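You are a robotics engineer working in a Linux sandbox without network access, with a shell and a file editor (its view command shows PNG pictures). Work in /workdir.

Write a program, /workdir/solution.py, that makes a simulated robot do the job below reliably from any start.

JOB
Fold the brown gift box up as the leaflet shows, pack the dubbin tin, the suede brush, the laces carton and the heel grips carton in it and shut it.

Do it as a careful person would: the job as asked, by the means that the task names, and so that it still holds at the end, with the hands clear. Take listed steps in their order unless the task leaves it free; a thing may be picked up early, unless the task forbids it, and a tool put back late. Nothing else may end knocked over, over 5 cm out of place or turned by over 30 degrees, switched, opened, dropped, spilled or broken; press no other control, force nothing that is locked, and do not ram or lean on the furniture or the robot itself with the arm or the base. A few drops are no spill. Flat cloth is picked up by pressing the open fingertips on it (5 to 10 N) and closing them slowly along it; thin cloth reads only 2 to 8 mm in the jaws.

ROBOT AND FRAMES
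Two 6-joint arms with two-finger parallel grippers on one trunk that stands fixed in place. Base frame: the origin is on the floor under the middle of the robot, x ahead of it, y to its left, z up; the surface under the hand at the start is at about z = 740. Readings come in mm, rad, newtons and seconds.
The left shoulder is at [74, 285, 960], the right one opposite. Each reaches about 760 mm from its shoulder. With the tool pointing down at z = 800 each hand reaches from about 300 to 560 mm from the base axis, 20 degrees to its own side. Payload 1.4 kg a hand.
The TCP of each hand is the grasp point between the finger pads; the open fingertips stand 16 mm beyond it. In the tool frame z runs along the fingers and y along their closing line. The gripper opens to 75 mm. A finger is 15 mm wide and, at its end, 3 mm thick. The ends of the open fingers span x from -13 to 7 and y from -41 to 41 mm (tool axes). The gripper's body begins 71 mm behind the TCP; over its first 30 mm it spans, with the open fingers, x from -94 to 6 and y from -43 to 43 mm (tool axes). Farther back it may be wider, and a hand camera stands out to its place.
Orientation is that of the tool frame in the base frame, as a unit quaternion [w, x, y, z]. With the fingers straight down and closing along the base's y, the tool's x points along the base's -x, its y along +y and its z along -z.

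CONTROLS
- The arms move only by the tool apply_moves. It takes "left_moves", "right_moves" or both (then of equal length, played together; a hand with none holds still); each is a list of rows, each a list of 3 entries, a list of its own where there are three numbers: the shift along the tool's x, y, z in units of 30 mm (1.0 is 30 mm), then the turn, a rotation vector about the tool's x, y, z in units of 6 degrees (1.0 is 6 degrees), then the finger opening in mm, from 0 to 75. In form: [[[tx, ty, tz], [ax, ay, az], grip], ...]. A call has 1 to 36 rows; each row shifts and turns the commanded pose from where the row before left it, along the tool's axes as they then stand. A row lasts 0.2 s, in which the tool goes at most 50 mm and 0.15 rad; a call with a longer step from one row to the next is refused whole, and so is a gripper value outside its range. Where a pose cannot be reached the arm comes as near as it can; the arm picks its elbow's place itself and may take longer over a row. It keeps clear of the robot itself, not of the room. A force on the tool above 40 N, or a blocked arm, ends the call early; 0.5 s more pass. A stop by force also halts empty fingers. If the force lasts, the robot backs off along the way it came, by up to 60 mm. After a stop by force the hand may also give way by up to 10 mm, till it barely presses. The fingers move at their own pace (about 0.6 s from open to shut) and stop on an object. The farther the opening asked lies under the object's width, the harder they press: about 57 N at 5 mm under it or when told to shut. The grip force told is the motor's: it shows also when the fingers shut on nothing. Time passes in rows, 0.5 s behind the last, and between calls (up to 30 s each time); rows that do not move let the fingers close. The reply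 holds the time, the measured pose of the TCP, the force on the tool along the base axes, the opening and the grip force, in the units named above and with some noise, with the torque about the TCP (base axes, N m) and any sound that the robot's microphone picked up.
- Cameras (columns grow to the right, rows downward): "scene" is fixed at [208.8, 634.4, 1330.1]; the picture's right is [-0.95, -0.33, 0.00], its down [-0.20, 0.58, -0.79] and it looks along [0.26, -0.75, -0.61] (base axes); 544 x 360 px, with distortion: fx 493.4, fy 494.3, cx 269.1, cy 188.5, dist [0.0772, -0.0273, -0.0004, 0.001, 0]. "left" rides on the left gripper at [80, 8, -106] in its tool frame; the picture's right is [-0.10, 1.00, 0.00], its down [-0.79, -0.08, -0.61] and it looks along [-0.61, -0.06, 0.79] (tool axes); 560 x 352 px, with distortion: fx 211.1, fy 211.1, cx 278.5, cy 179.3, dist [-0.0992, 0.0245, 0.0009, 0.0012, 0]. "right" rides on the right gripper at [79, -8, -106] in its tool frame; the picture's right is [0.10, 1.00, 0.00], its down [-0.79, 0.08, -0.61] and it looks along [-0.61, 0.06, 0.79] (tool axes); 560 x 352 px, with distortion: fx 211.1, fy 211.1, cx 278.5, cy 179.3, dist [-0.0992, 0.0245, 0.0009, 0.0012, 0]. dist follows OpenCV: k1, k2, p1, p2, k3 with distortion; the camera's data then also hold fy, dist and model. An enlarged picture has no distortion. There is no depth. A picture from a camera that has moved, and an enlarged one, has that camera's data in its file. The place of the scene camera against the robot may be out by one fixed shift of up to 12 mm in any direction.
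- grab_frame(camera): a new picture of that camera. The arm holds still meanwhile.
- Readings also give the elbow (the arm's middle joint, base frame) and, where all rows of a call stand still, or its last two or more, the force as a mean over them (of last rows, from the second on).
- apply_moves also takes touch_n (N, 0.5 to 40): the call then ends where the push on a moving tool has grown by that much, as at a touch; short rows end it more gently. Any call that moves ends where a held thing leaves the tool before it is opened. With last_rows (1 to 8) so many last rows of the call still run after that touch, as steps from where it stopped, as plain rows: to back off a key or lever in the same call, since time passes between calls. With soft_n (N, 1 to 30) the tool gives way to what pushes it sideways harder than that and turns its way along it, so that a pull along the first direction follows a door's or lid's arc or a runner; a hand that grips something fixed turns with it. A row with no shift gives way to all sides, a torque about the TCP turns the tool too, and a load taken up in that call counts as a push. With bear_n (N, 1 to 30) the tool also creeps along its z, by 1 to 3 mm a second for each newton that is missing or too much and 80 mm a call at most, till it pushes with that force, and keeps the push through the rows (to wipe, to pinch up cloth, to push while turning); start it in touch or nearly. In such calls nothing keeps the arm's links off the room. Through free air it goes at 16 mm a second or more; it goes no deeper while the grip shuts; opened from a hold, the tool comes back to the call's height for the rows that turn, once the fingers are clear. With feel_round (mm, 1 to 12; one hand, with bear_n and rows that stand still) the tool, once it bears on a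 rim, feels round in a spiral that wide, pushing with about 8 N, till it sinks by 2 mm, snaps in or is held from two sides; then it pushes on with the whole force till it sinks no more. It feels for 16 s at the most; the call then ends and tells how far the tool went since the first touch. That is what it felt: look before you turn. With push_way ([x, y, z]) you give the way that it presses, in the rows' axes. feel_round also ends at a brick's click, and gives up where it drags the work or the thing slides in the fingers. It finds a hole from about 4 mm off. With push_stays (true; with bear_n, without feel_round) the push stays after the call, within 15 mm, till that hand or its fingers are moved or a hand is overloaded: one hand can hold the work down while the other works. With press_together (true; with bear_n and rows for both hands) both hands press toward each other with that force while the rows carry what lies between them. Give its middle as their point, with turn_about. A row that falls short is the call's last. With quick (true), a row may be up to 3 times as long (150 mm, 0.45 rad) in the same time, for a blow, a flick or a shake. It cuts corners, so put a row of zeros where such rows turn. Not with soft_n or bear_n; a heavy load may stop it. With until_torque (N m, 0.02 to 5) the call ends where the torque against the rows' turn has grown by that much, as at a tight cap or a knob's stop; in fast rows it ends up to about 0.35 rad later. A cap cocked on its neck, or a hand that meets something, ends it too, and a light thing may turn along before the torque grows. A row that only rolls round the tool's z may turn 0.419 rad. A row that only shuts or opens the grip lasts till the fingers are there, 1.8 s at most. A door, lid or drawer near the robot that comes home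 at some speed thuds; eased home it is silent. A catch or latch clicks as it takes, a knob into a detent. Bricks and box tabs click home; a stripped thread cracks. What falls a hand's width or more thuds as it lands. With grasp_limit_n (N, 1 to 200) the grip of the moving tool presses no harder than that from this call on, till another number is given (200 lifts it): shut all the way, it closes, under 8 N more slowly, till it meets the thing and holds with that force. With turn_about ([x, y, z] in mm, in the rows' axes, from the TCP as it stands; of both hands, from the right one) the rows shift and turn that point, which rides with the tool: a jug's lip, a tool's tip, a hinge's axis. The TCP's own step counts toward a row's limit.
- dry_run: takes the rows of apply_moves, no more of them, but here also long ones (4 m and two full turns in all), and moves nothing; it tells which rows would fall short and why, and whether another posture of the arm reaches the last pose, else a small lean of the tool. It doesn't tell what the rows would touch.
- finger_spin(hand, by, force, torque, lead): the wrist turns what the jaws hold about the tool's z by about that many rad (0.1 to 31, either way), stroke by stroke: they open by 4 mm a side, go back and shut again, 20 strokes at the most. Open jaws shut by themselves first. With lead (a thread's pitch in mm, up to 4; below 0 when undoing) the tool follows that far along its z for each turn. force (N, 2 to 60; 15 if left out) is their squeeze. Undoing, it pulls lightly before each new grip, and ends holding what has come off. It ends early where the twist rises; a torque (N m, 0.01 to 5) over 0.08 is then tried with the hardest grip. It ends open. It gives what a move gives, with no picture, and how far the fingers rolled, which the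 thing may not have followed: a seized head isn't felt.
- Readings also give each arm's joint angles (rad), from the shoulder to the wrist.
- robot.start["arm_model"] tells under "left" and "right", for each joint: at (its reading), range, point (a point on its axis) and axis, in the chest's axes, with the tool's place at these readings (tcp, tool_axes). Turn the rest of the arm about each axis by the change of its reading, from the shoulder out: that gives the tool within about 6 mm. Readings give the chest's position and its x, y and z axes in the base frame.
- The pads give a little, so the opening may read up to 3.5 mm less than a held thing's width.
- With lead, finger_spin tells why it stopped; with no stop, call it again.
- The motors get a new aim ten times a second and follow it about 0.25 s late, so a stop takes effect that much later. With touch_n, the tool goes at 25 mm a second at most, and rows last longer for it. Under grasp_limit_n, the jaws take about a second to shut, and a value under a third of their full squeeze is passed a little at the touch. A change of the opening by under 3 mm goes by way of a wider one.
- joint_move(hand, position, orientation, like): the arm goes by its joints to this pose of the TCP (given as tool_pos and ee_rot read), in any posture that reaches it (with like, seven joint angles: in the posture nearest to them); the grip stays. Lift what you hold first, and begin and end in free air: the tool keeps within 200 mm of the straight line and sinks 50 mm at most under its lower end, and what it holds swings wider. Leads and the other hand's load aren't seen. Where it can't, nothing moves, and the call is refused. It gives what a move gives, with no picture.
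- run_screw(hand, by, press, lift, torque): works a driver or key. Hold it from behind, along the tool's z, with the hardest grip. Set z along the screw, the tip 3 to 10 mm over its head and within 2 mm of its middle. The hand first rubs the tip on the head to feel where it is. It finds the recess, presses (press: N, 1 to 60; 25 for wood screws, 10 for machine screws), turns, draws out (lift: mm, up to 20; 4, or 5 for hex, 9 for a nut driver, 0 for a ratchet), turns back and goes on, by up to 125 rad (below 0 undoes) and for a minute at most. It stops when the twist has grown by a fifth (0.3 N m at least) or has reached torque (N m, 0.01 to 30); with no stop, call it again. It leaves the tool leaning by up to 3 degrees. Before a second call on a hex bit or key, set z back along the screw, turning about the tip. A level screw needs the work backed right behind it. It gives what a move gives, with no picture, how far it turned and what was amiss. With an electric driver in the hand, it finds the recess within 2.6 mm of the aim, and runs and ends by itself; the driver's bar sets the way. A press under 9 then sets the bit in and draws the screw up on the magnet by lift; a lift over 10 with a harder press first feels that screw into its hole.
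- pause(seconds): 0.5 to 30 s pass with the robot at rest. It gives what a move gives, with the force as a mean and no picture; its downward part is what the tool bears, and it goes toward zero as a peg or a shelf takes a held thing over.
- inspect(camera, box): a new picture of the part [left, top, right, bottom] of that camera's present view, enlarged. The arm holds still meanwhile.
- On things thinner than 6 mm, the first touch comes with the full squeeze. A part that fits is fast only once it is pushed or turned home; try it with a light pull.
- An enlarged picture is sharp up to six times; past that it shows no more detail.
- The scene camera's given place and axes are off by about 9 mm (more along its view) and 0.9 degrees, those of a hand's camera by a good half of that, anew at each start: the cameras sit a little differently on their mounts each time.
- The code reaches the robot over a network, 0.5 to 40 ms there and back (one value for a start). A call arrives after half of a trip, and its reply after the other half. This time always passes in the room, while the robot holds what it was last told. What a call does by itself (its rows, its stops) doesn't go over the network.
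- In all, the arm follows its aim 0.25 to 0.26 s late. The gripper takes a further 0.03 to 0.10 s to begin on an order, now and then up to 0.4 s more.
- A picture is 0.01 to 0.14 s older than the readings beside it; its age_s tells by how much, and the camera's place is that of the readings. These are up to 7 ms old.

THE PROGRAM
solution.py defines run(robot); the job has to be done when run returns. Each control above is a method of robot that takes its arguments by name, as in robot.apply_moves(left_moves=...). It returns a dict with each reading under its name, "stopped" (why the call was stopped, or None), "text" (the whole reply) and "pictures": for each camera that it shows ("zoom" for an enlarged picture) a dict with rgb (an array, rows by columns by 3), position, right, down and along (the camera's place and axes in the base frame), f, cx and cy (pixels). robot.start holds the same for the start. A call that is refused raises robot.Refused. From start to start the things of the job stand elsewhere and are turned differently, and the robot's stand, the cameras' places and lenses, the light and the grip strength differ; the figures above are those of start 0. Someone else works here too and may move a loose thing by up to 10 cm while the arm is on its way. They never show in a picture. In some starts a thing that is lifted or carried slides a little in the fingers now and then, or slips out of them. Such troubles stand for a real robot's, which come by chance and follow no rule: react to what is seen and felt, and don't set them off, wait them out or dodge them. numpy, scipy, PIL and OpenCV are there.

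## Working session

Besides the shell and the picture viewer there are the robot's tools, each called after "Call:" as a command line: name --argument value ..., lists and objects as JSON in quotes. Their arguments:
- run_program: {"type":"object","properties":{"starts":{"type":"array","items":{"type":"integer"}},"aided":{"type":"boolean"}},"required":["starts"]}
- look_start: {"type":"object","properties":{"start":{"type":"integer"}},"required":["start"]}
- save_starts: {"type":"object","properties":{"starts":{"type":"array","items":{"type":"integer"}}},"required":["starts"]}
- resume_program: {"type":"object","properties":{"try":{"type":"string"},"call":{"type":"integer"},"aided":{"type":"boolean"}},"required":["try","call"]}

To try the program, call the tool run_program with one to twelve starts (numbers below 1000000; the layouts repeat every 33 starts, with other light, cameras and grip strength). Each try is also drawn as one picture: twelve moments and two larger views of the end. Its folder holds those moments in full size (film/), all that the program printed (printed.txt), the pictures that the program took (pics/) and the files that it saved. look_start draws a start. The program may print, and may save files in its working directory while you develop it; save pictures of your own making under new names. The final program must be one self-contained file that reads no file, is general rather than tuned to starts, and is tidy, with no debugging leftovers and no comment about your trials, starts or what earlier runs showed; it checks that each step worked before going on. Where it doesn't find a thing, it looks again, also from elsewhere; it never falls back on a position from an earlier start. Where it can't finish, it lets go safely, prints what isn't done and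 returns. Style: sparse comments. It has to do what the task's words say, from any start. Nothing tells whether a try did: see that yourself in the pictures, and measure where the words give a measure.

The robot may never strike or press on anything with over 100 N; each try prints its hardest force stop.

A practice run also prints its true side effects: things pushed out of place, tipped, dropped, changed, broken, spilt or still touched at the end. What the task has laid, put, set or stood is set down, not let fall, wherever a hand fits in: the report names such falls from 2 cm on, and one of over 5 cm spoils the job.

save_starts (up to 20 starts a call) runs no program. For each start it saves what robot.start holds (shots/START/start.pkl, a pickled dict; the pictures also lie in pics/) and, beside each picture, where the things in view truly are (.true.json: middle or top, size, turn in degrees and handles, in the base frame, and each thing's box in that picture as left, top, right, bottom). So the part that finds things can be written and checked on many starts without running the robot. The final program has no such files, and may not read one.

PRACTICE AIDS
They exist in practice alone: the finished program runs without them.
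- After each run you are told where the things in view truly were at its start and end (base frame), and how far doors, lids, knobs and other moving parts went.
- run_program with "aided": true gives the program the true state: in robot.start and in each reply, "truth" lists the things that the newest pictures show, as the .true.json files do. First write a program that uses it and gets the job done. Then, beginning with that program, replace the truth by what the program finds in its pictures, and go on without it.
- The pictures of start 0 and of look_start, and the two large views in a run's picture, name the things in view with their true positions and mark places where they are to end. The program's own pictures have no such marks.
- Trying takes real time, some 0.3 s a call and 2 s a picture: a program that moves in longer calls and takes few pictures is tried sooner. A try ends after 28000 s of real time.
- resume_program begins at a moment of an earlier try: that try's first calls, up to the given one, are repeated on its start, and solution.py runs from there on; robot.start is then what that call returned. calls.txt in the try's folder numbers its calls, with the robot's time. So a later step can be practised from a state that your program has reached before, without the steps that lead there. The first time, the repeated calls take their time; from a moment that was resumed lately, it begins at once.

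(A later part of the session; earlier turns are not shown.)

```bash
cd /workdir && wc -l src/* && cat tmp/head.py tmp/e.py b.sh final.sh rr.sh
```

```text
   299 src/fit.py
   737 src/job.py
   116 src/kin.py
   123 src/model.py
   198 src/motion.py
   384 src/moves.py
   125 src/plan.py
   142 src/search.py
     1 src/top.txt
   149 src/world.py
  2274 total
import sys,glob,os,pickle,copy,traceback; sys.path.insert(0,'/workdir')
from dev import *
TN={'front':'front wall','rim':'wall top','inner':'inner wall','back':'back wall','lid':'lid','flap':'lid flap'}
for _s,_n in((1,'left'),(-1,'right')):
    TN['side',_s]=_n+' side'; TN['front ear',_s]=_n+' front ear'; TN['back ear',_s]=_n+' back ear'; TN['wing',_s]=_n+' lid wing'
T0=time.time(); LIMIT=2400
_pic=World.picture
def _picture(W,hand,held=None):
    v=_pic(W,hand,held)
    W.rig.robot.meta[W.rig.robot.n]=dict(mean=W.mean.copy(),cov=W.cov.copy(),mount=W.rig.arm[hand].mount,mask=np.packbits(v.mask))
    return v
World.picture=_picture
def errs(W,r):
    T={t['name']:t for t in r.get('truth') or []}; B=true_box(T.values(),pose,rot,EZ); out=''
    if B is not None: out=f"d{(W.place[:2]-B[:2,3]).round().astype(int).tolist()}{wrap(W.place[2]-heading(B[:3,0])):+.0f}"
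    for k,n in TN.items():
        t=T.get('brown gift box '+n)
        if t and abs(t['now']-W.angles[k])>4: out+=f" !{SHORT[n]}~{W.angles[k]:.0f}"
    return out
_take=World.take
def _tk(W,hand,*a,**k):
    ok=_take(W,hand,*a,**k); print(W.rig.robot.n,'look',hand,'ok' if ok else 'BAD',f'q={W.fit.quality:.2f} n={W.fit.count}',errs(W,W.reply),tsum(W.reply)); return ok
World.take=_tk
_print=print
def print(*a):
    with open('dev.txt','a') as f: _print(*a,file=f)
def mark(J,h,tag='',cam=None,box=None):
    if time.time()-T0>LIMIT: raise RuntimeError('time')
    if not J.robot.start.get('truth'): return
    rig=J.rig; a=rig.arm[h]; W=J.world; snd=[l for l in rig.last['text'].split('\n') if 'sound' in l.lower() or 'click' in l.lower()]
    r=rig.robot.inspect(camera=cam or h,box=list(box)) if box else rig.robot.grab_frame(camera=cam or h)
    T=inv(W.box)@a.true(); G=inv(W.box)@a.goal.T
    print(rig.robot.n,tag,'at',move_pts(T,a.goal.at),'err',move_pts(T,a.goal.at)-move_pts(G,a.goal.at),'F',a.force@W.box[:3,:3],'w',a.width,rig.last[h+'_grip_force'],tsum(r),*snd)
Job.mark=mark
def zoom(J,p=(0,0,20),half=90):
    v=View(J.scene0); c=v.pixels(move_pts(J.world.box,p)); c=np.clip(c,(half,half*.66),v.size-(half,half*.66))
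    J.robot.inspect(camera='scene',box=[int(c[0]-half),int(c[1]-half*.66),int(c[0]+half),int(c[1]+half*.66)])
def ckpt(J,name):
    r=J.robot; r.pause(seconds=0.5); J.rig.note(r.log[-1][2])
    W={k:v for k,v in J.world.__dict__.items() if k not in('rig','fit','view','reply','seen')}
    arms={h:{**a.__dict__,'goal':a.goal.__dict__} for h,a in J.rig.arm.items()}
    j={k:v for k,v in J.__dict__.items() if k not in('robot','rig','world')}; j['clicks']=J.rig.clicks
    for k in('items','packed'): j[k]={n:(i.T,tuple(i.size)) for n,i in j[k].items()}
    os.makedirs('/workdir/ck',exist_ok=True)
    pickle.dump((name,r.n,W,arms,j),open(f"ck_{name}_{r.n}_{J.rig.last['clock']:.1f}.pkl",'wb')); print('CKPT',name,'call',r.n)
def restore(J):
    fs=sorted(glob.glob(f"/workdir/runs/*/ck_*_{J.robot.start['clock']:.1f}.pkl"),key=os.path.getmtime)
    mid=None
    if not fs:
        fs=glob.glob(MID[0]); mid=pickle.load(open(MID[1],'rb'))[MID[2]][3]
    name,n,W,arms,j=pickle.load(open(fs[-1],'rb')); J.robot.n=n; J.robot.n0=n
    J.world=World.__new__(World); J.world.__dict__.update(W); J.world.rig=J.rig; J.rig.clicks=j.pop('clicks',0); J.__dict__.update(j)
    for k in('items','packed'): setattr(J,k,{n:Item(n,*a) for n,a in getattr(J,k).items()})
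    for h,a in arms.items():
        g=Step(np.eye(4),0); g.__dict__.update(a['goal']); J.rig.arm[h].__dict__.update({**a,'goal':g})
    if mid:
        for h,(aim,T,qg,way) in mid.items():
            a=J.rig.arm[h]; a.aim,a.q_goal,a.way=aim,qg,way; a.goal=Step(T,a.goal.grip); a.update(J.robot.start)
    print('resumed',name,n); return name
def run(robot):
    global T0; T0=time.time(); robot=Logged(robot); J=Job(robot); rig=J.rig; n=None; t0=time.time()
    robot.extra=lambda:{h:(a.aim.copy(),a.goal.T.copy(),a.q_goal.copy(),a.way.copy()) for h,a in rig.arm.items()}
    try:
        done=restore(J) if robot.start['clock']>0.01 else None
        if done is None: J.scene0=robot.start['pictures']['scene']
        STAGES=[(n.replace('the ','').replace(' ','-'),f) for n,f in stages(J)]; names=[n for n,_ in STAGES]
        for n,f in STAGES[names.index(done)+1 if done in names else 0:]:
            if not J.attempt(f): raise Trouble('gave up')
            ckpt(J,n); print('   cpu',round(time.process_time()),'real',round(time.time()-t0))
            if n=='find-things': item_errs(J); print(J.low,J.high,J.work)
            if n.startswith('pack'): lies(J,'scene')
        J.finish(); print('END',tsum(robot.grab_frame(camera='scene')))
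        _print('ALL DONE',robot.n,round(time.time()-t0))
    except Exception as e:
        str(e)=='gave up' or print(traceback.format_exc()); _print('TROUBLE in',n,robot.n,repr(e))
        for c in('scene','left','right'): print(robot.n+1,tsum(robot.grab_frame(camera=c)))
    finally: robot.save()
def item_errs(J):
    for t in J.robot.start.get('truth') or []:
        if t['name'] in J.items:
            T=J.items[t['name']].T; print('   item',t['name'],T[:2,3]-t['centre'][:2],round((heading(T[:3,0])-t['yaw']+90)%180-90))
def lies(J,cam):
    for t in J.robot.grab_frame(camera=cam).get('truth') or []:
        if t['name'] in J.packed: print('   lies',t['name'],move_pts(inv(J.world.box),t['centre']),round(wrap(t['yaw']-J.world.place[2])),t['tilt'])
def inside(J,hand,item):
    W=J.world; view=W.picture(hand); W.take(hand,view); at=item.T[:2,3]
    print("   inside",[(round(float(v),2),(p[:2]-at).round().tolist()) for v,p in search_item(view,pose(p=-CARD*EZ)@W.camera(hand),item,at-30,at+30)[:2]])
Job.inside=inside
def stages(J): return J.steps()
cd /workdir; (for f in $(cat order.txt); do cat src/$f.py; done; cat tmp/head.py ${1:-tmp/e.py}) > solution.py; python3 -m py_compile solution.py
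# builds the self-contained solution.py
cd /workdir; (cat src/top.txt; for f in $(cat order.txt); do cat src/$f.py; done) | grep -v '#dev$' > solution.py; python3 -m py_compile solution.py; wc -l solution.py
# rr.sh pattern [grep -v regex] [width]
cd /workdir; for d in $(ls -d runs/$1*); do echo "== $d"; grep -vE "${2:-^\$}" $d/dev.txt | sed -E 's/ at \[[^]]*\]//; s/ +/ /g' | cut -c1-${3:-150}; done
```

```bash
cd /workdir && cat src/moves.py
```

```text
# ---------------------------------------------------------------- the moves of the folds, in the box frame

FRONT = ["front", "rim", "inner"]


def front_at(*states):
    return [{name: (deg, 6) for name, deg in zip(FRONT, angles)} for angles in states]


# How the front may stand before its top has been creased over, and afterwards.
UNCREASED = front_at((0, 10, 0), (25, 15, 0), (45, 20, 0), (45, 25, 38), (52, 28, 70))
CREASED = front_at((51, 57, 28), (52, 55, 60)) + [
    {"front": (90, 1.5), "rim": (84, 5), "inner": (96, 5), **{(name, s): (89.5, 0) for name in ("side", "front ear") for s in (1, -1)}}]


def crease_frame(name, angles=None):
    """x along the crease, y the way its panel lies when flat, z the way it rises."""
    parent, point, axis, _ = PANELS[name]
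    a = vec(*axis, 0)
    return panel_pose(parent, angles or {}) @ pose(np.c_[a, np.cross(EZ, a), EZ], (*point, CARD / 2))


def polar(r, deg, aside=0.0):
    """A place r along a panel folded by deg, and that far off its outer face."""
    a = math.radians(deg)
    return vec(r * math.cos(a) + aside * math.sin(a), r * math.sin(a) - aside * math.cos(a))


def tool_at(R, point, at):
    return pose(R, np.asarray(point, float) - R @ at)


def holds(points, force, tilts=(15, 35)):
    """Ways to press the card down with the shut fingertips."""
    out = []
    for point, azimuth, tilt, roll in product(points, range(0, 360, 45), tilts, range(0, 360, 90)):
        R = rot(EZ, azimuth) @ rot(EY, -tilt) @ rot(EZ, roll) @ DOWN
        at = vec(1, 0, TIP) - (5, 2.5, 0) * np.sign(R[2].round(3))
        out.append(Step(tool_at(R, (*point, CARD), at), 0, force, at))
    return out


class Across:
    """A hand set to a crease, closing across it. Places and forces are (y, z) in the crease's frame."""

    def __init__(self, name, flip, lean, along):
        self.frame, self.flip, self.lean = crease_frame(name) @ pose(p=along * EX), flip, lean
        self.touching = {"front": FRONT, "rim": FRONT}.get(name, [name, *(n for n in FOLDS if PANELS[n][0] == name)])
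        self.name, self.key, self.cost = name, (name, flip, lean), 0.1 * abs(lean) + 0.02 * abs(along)

    def step(self, place, tilt, grip, finger, force=(0, 0)):
        """finger is how far outward of the jaws' middle the fingertips' line meets the place."""
        at = vec(1 + np.clip(self.lean, -5, 5), self.flip * finger, TIP)
        R = rot(EX, tilt) @ rot(EZ, 90 - 90 * self.flip) @ DOWN @ rot(EY, -self.lean)
        return Step(tool_at(R, (0, *place), at), grip, (0, *force), at).moved(self.frame)


class Lever(Across):
    """One fingertip stands on the card behind a crease; the other pad carries the panel's edge round as the hand tilts."""

    def __init__(self, name, length, tilt, *way):
        super().__init__(name, *way)
        self.length, self.tilt, self.foot, self.hardest = length, tilt, 42.0, 26
        self.squeeze = 12 if name == "flap" else 10
        self.steepest, self.stays = (12, 0.6) if name == "rim" else (90, 1)  # the rim shares its bend with the inner wall
        self.cost += 0.7 * (26 - tilt)

    def edge(self, deg):
        """The panel's edge as seen from the standing fingertip."""
        return polar(self.length, deg, CARD / 2) + (self.foot, -CARD / 2)

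    def set_for(self, deg):
        self.foot = min(42, 67 - polar(self.length, deg, CARD / 2)[0])
        return self

    def opening(self, tilt, deg):
        if deg - tilt < 90:
            return self.edge(deg) @ polar(1, tilt)
        return (CARD / 2 + polar(1, deg - 90) @ (self.foot, -CARD / 2)) / math.sin(math.radians(deg - tilt))

    def carried(self, deg, first, tilt):
        """The angle that the panel gets to from deg when the hand tilts from first to tilt."""
        height = self.edge(deg) @ polar(1, first + 90)
        return next((d for d in range(int(deg), int(tilt) + 80) if self.edge(d) @ polar(1, tilt + 90) >= height), 180)

    def stand(self, tilt, span, grip=None, press=0.0, up=0.0):
        return self.step((-self.foot, CARD / 2 + up), tilt, grip or span, -span / 2, (0, -min(press, self.hardest)))

    def sample(self):
        self.set_for(0)
        first = [self.stand(-4, 75, up=40), self.stand(-6, 75, press=11), self.stand(self.tilt, 58, press=26)]
        self.set_for(self.steepest)
        return first + [self.stand(1, 75, up=55), *(self.stand(self.tilt, span, press=26) for span in (60, 62 - self.steepest / 2.2))]


class Front(Across):
    """Raising the front wall and creasing its top over, then rolling the inner wall down between the jaws."""

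    def __init__(self, angles, *way):
        super().__init__("front", *way)
        self.creased, self.bend = angles["rim"] > 45, angles["rim"] + 0.8 * angles["inner"]
        self.edge = polar(43, angles["front"]) + polar(45.9, angles["front"] + self.bend)
        self.start = vec(max(self.edge[0], polar(43, angles["front"])[0] + 6) + 7, max(self.edge[1] - 12, -CARD / 2))

    def pad(self, place, force=(0, 0)):
        return self.step(place, -12, 32, 16, force)

    def above(self, z):
        return self.lead((42, 70 + z)) if self.creased else self.pad(self.start + (0, z))

    @staticmethod
    def on_inner(deg, r=28):
        """A place on the inner wall when that has turned by deg from upright."""
        return polar(6.9, 90 + np.clip(deg - 12, 0, 105)) + (0, 43) + polar(r, 90 + deg, CARD / 2)

    def sweep(self):
        shorter = 81 - np.linalg.norm(polar(43, 0) + polar(40, max(self.bend, 10) + 15))
        rising = [self.pad(polar(r - shorter, deg), (-f, 0)) for r, deg, f in (
            (86, 12, 7.5), (82, 28, 6), (79, 45, 5), (77, 62, 4.3), (77, 78, 4.2)) if deg > heading(self.start) + 8]
        over = [self.pad(self.on_inner(deg), polar(f, way)) for deg, f, way in (
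            (0, 6, 180), (20, 8.5, 195), (45, 9, 225), (70, 9.5, 255), (95, 10, 270)) if deg > self.bend - 18]
        return [self.pad(self.start, (0, -2 * (self.start[1] < 0))), self.pad(self.start - (9, 0), (-8, 0)), *rising, *over, self.creasing(10)]

    def creasing(self, press, aside=0.0):
        return self.pad(self.on_inner(115) + (aside, 0), polar(press, 272))

    def back(self):
        return [self.pad(p) for p in ((-28, 50), (-12, 66), (10, 76), (36, 80), (60, 90))]

    def lead(self, place, force=(0, 0), tilt=-20, grip=48):
        return self.step(place, tilt, grip, -grip / 2, force)

    def again(self):
        return [self.lead((42, 90)), self.lead((42, 55)), self.lead((16, 55), (-1, 0)), self.lead((-2, 53), (-4, -2)),
                self.lead((-14, 48), (-5.5, -4)), self.lead((-22, 42), (-6, -6), grip=42), self.lead((-27, 36), (-7, -8), grip=32)]

    def tuck(self):
        """The outer finger keeps the front wall up while the jaws draw the inner wall down to it."""
        return [self.lead(place, force, tilt, grip) for place, force, tilt, grip in (
            ((-26, 30), (-6, -9), -16, 28), ((-25, 24), (-5, -14), -10, 27), ((-25, 14), (-4, -22), -4, 27), ((-25, 5), (-3, -24), 0, 27))]

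    def astride(self, z, grip, press=0.0):
        return self.step((-3.5, z), 0, grip, 0, (0, -press))

    def sample(self):
        return [self.above(30), *([] if self.creased else self.sweep()[1::3]), *self.again()[::2], self.tuck()[-1]]


class Seat(Across):
    """Pressing on the rim with the shut fingertips."""

    def __init__(self, *way):
        super().__init__("front", *way)

    def at(self, z, press=0.0):
        return self.step((-4.5, z), 0, 0, 0, (0, -press))

    def sample(self):
        return [self.at(90), self.at(45, 22)]


class Back(Across):
    """Raising the back wall and the lid, with a fingertip low on the flap's outer face."""

    def __init__(self, rest, *way):
        super().__init__("back", *way)
        self.touching, self.rest = ["back", "lid", "flap"], rest

    def at(self, r, deg, inward=0.0, onward=0.0):
        return self.step(polar(r, deg, -4), min(0.2 * deg - 42, -25), 60, 30, polar(-inward, deg, -onward))

    def above(self, z):
        return self.step(polar(199, self.rest, -4) + (0, z), -42, 60, 30)

    def sweep(self):
        return [self.at(190, self.rest - 0.5), self.at(172, self.rest - 0.3, 5),
                *[self.at(172, deg, 5, 2.2) for deg in np.arange(103, self.rest, -4)[::-1]]]

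    def back(self):
        return [self.at(170, 95, 2, 1), *[self.at(r, deg) for r, deg in ((170, 85), (172, 72), (176, 60), (190, 48), (205, 50))]]

    def sample(self):
        return [self.above(30), *self.sweep()[1::6], self.sweep()[-1], self.back()[-1]]


def on_lid(deg, s, aside=CARD / 2, back=90):
    """A place on the lid when that is open by deg, in the frame of the back wall's crease."""
    return polar(43, back) + polar(s, 180 - deg, aside)


class Shut(Across):
    """Pushing the lid over with the leading fingertip; the rear one then backs the back wall."""

    def __init__(self, *way):
        super().__init__("back", *way)
        self.touching = FOLDS

    def lead(self, back, deg, s, push=0.0, inward=0.0):
        return self.step(on_lid(deg, s, CARD / 2 + 1, back), -42, 72, -37.5, polar(-inward, 180 - deg, -push))

    def sweep(self, rest):
        return [self.lead(rest - 14, 194 - rest, 150), self.lead(rest - 9, 189 - rest, 105), *[self.lead(*at) for at in (
            (60, 118, 98, 0.5), (73, 103, 76, 1.5, 0.5), (84, 88, 60, 2.8, 1), (90, 76, 57, 4.2, 1.3), (90, 62, 57, 5, 1),
            (90, 47, 57, 5.3, 0.5), (90, 33, 57, 5.5))]]

    def claw(self, deg, down, forward, back=90):
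        """down bears on the lid; forward, beyond the first newton or two, on the back wall."""
        place, rear = on_lid(deg, 57 - 0.3 * (32 - deg), CARD / 2 + 1, back), forward ** 2 / (forward ** 2 + down ** 2 + 1)
        grip = min((CARD / 2 + polar(30, back)[0] - place[0]) / math.cos(math.radians(42)) - 2, 72)
        return self.step(place + polar(grip * rear, -42), -42, grip, grip * (rear - 0.5) - 1.5, (-forward, -down))

    def press(self, down):
        return self.step(on_lid(1, 52, CARD / 2 + 1), -32, 70, -36.5, (0, -down))

    def sample(self):
        return [*self.sweep(47)[::2], self.claw(32, 0, 13, 86), self.press(15)]


class Tuck(Across):
    """Holding the box by its rim; then, with a fingertip on the flap, bending that in and bringing the lid down."""

    def __init__(self, *way):
        super().__init__("back", *way)
        self.touching, self.rest = FOLDS, 54.0

    def foot(self, up=0.0, press=0.0):
        return self.step((-140 - up / 3, up - CARD / 2), 22, 0, -3, (press / 4, -press))

    def flap(self, deg, bent, share=1.0, off=0.0):
        """share is how much of the lid's spring this fingertip bears."""
        t = np.clip((bent - self.rest) / (100 - self.rest), 0, 1)
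        r, along = 18 - t, 180 - deg + bent
        normal = min(5.3 * (bent - self.rest), 300) / r * (off == 0)
        drag = (280 * share - normal * (r + polar(125, bent)[0])) / polar(125, bent)[1]
        place = on_lid(deg, 125, 0, 90 - 4 * t) + polar(r, along, CARD / 2 + off)
        return self.step(place, 35, 0, 1 - 3.5 * t, polar(drag, along, -normal))

    def land(self):
        return [self.flap(deg, self.rest + more, share) for deg, more, share in ((46, 0, 0), (34, 0, 0), (30, 5, 0.4), (28, 12, 1))]

    def bend(self):
        return [self.flap(*at) for at in ((26.5, 80), (25.5, 91), (24.5, 100), (18, 100), (11, 98))]

    def leave(self):
        return [self.flap(12, 96, 0, 1), self.flap(15, 95, 0, 10), self.flap(22, 95, 0, 35)]

    def sample(self):
        return [self.foot(60), self.foot(0, 16), *self.land()[::3], *self.bend()[2::2], self.leave()[-1]]


class Handle(Across):
    """Pinching an upright side."""

    def __init__(self, side, *way):
        super().__init__(("side", side), *way)
        self.touching = [("side", side)]

    def at(self, z, grip):
        return self.step((0, z), 0, grip, 0)


class Ear:
    """Pinching an ear of an upright side and turning it round with the wrist, from one angle to another."""

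    def __init__(self, name, rest, flip, lean, first, last):
        self.frame, self.flip, self.lean = crease_frame(name, {("side", name[1]): 87}), flip, lean
        self.radius = (54.5 if name[0] == "front ear" else 49.5) - 17 + 2 * flip
        self.rest, self.first, self.last, self.touching = rest, max(first, rest), last, [name, ("side", name[1])]
        self.key, self.cost = (name, flip, lean), 0.1 * abs(lean) + 0.04 * first + 0.15 * (140 - last)

    def at(self, deg, grip, up=0.0):
        out, along = (self.frame[:3, 1:3] @ polar(1, a) for a in (deg, max(deg, self.first)))
        R = rot(EZ, heading(along * self.flip) + 180) @ DOWN @ rot(EY, -self.lean)
        radius = self.radius - 0.12 * max(self.first - deg, 0)
        return Step(tool_at(R, self.frame[:3, 3] + radius * out + up * EZ, vec(1, 0, TIP)), grip)

    def closing(self, t, up=0.0):
        turn = self.first - self.rest
        return self.at(self.first - (turn + 4) * (1 - t), 6 + (30 + 0.6 * turn) * (1 - t), up)

    def above(self, z):
        return self.closing(0, z)

    def sweep(self):
        return [self.at(deg, 0) for deg in np.arange(self.last, self.first, -7)[::-1]]

    def sample(self):
        return [self.above(40), *[self.at(deg, 3) for deg in np.linspace(self.first, self.last, 5)]]


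class Grasp:
    """Taking an item across its width, the fingertips just off the table; steps are in the item's frame."""

    def __init__(self, item, lean, slant):
        self.width, self.lean, self.slant, self.point = item.size[1], lean, slant, vec(-2, 0, 8)
        self.T = tool_at(DOWN @ rot(EY, -lean), (0, 0, 12 + abs(lean) / 15), self.point)

    def at(self, up, spare, press=0.0):
        return Step(pose(p=up * EZ) @ self.T, np.clip(self.width + spare, 0, 75), (0, 0, -press), self.point)

    def taking(self, up, spare, press=0.0):
        """Slanted sideways where a wall or the trunk is near."""
        step = self.at(up + abs(self.slant) / 4, spare, press)
        return step.moved(about(move_pts(step.T, self.point), EX, self.slant))


def choose_grasp(arms, item, spots, room, spare):
    """The best way to take the item to one of the spots, (cost, pose) each: (merit, hand, grasp, from, to), or None."""
    best = None
    for slants in ((0,), (-9, 9), (-17, 17)):
        for hand, lean, slant in product(HANDS, (0, -12, 15, -25, 30, -38, 45), slants):
            grasp = Grasp(item, lean, slant)

            def merit(step, T, opening):
                return Trial(arms[hand], [step(z, opening).moved(T) for z in (0, 35, 66)], room, ["base"], 0).merit

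            starts = [(m, T) for T in item.alike(item.T) if (m := merit(grasp.taking, T, 20)) > 0]
            ends = [(m, cost, T) for cost, spot in spots if starts for T in item.alike(spot) if (m := merit(grasp.at, T, spare)) > 0]
            for (m, A), (n, cost, B) in product(starts, ends):
                roll = abs(joints_for(hand, A @ grasp.T)[0] - joints_for(hand, B @ grasp.T)[0])[5]
                value = (m + n) / 2 - cost - 0.12 * abs(lean) - roll
                if best is None or value > best[0]:
                    best = value, hand, grasp, A, B
        if best:
            return best
    return None


def box_path(start, end, step=10.0):
    """Places of the box on its way, turning about the blank's middle, at most step degrees or 3 steps in mm apart."""
    turn = (end[2] - start[2] + 200) % 360 - 200
    a, b = (vec(*p[:2]) + polar(55, p[2]) for p in (start, end))
    n = math.ceil(max(abs(turn), np.linalg.norm(b - a) / 3, 1) / step)
    return [vec(*(a + t * (b - a) - polar(55, start[2] + t * turn)), wrap(start[2] + t * turn)) for t in np.linspace(0, 1, n + 1)]


def across(kind, alongs, *args):
    return [kind(*args, flip, lean, along) for flip in (1, -1) for lean in (0, 10, 20, 30, -10) for along in alongs]


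def lever_moves(name):
    kind, s = name if isinstance(name, tuple) else (name, 0)
    length, alongs = {"side": (41.1, (0, -35, 35)), "rim": (45.9, (0, -18, 18)), "wing": (33.8, (11 * s, -5 * s, 27 * s)),
                      "flap": (34, (0, -45, 45))}[kind]
    return [way for tilt in ((32, 26) if kind == "rim" else (26, 21)) for way in across(Lever, alongs, name, length, tilt)]


def fold_moves(name, angles):
    """The ways to make a fold, and the ways for the other hand to hold the card meanwhile."""
    rest = angles[name]
    kind, s = name if isinstance(name, tuple) else (name, 0)
    if kind == "back":
        return across(Back, (0, -40, 40), rest * (rest > 8)), holds(product((-12, 3), (-40, 0, 40)), (3, 0, -20), (22, 32))
    if kind == "front":
        return across(Front, (0, -18, 18), angles), holds(product((15, 45), (-50, 0, 50)), (-4, 0, -24))
    ways = [Ear(name, rest * (rest > 10), *way) for way in product((1, -1), (-15, 0, 15, 30), (0, 25, 45), (140, 120))]
    far = (-130, -90) if kind == "back ear" else (110, 200)
    return ways, holds([*product((-35, 35), (-50 * s, 0)), *product(far, (-60, 0, 60))], (0, 0, -12))


def choose_one(arms, box, ways, room):
    """The best of the ways for one hand with the box at that pose: (merit, hand, way), or None."""
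    tried = [(Trial(arms[hand], [s.moved(box) for s in way.sample()], room, way.touching).merit, hand, way)
             for hand in arms for way in ways]
    return max(((m - way.cost, hand, way) for m, hand, way in tried if m > 0), key=lambda t: t[0], default=None)


def choose(arms, box, ways, held, room, later=None):
    """The best pair of a way and a hold with the box at that pose: (merit, hand, way, hold), or None."""
    best = None
    for hand in HANDS:
        tried = [(Trial(arms[hand], [s.moved(box) for s in way.sample()], room, way.touching), way) for way in ways]
        tried = sorted((t for t in tried if t[0].merit > 0), key=lambda t: t[1].cost - t[0].merit)[:6]
        holders = [(Trial(arms[OTHER[hand]], [s.moved(box)], later or room, []), s) for s in held if tried]
        for trial, way in tried:
            for other, hold in holders:
                if other.merit > 0 and (best is None or min(trial.merit, other.merit) - way.cost > best[0]):
                    room_between = trial.beside(other)
                    value = min(trial.merit, other.merit, room_between / 2) - way.cost
                    if room_between > 0 and (best is None or value > best[0]):
                        best = value, hand, way, hold
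    return best
```

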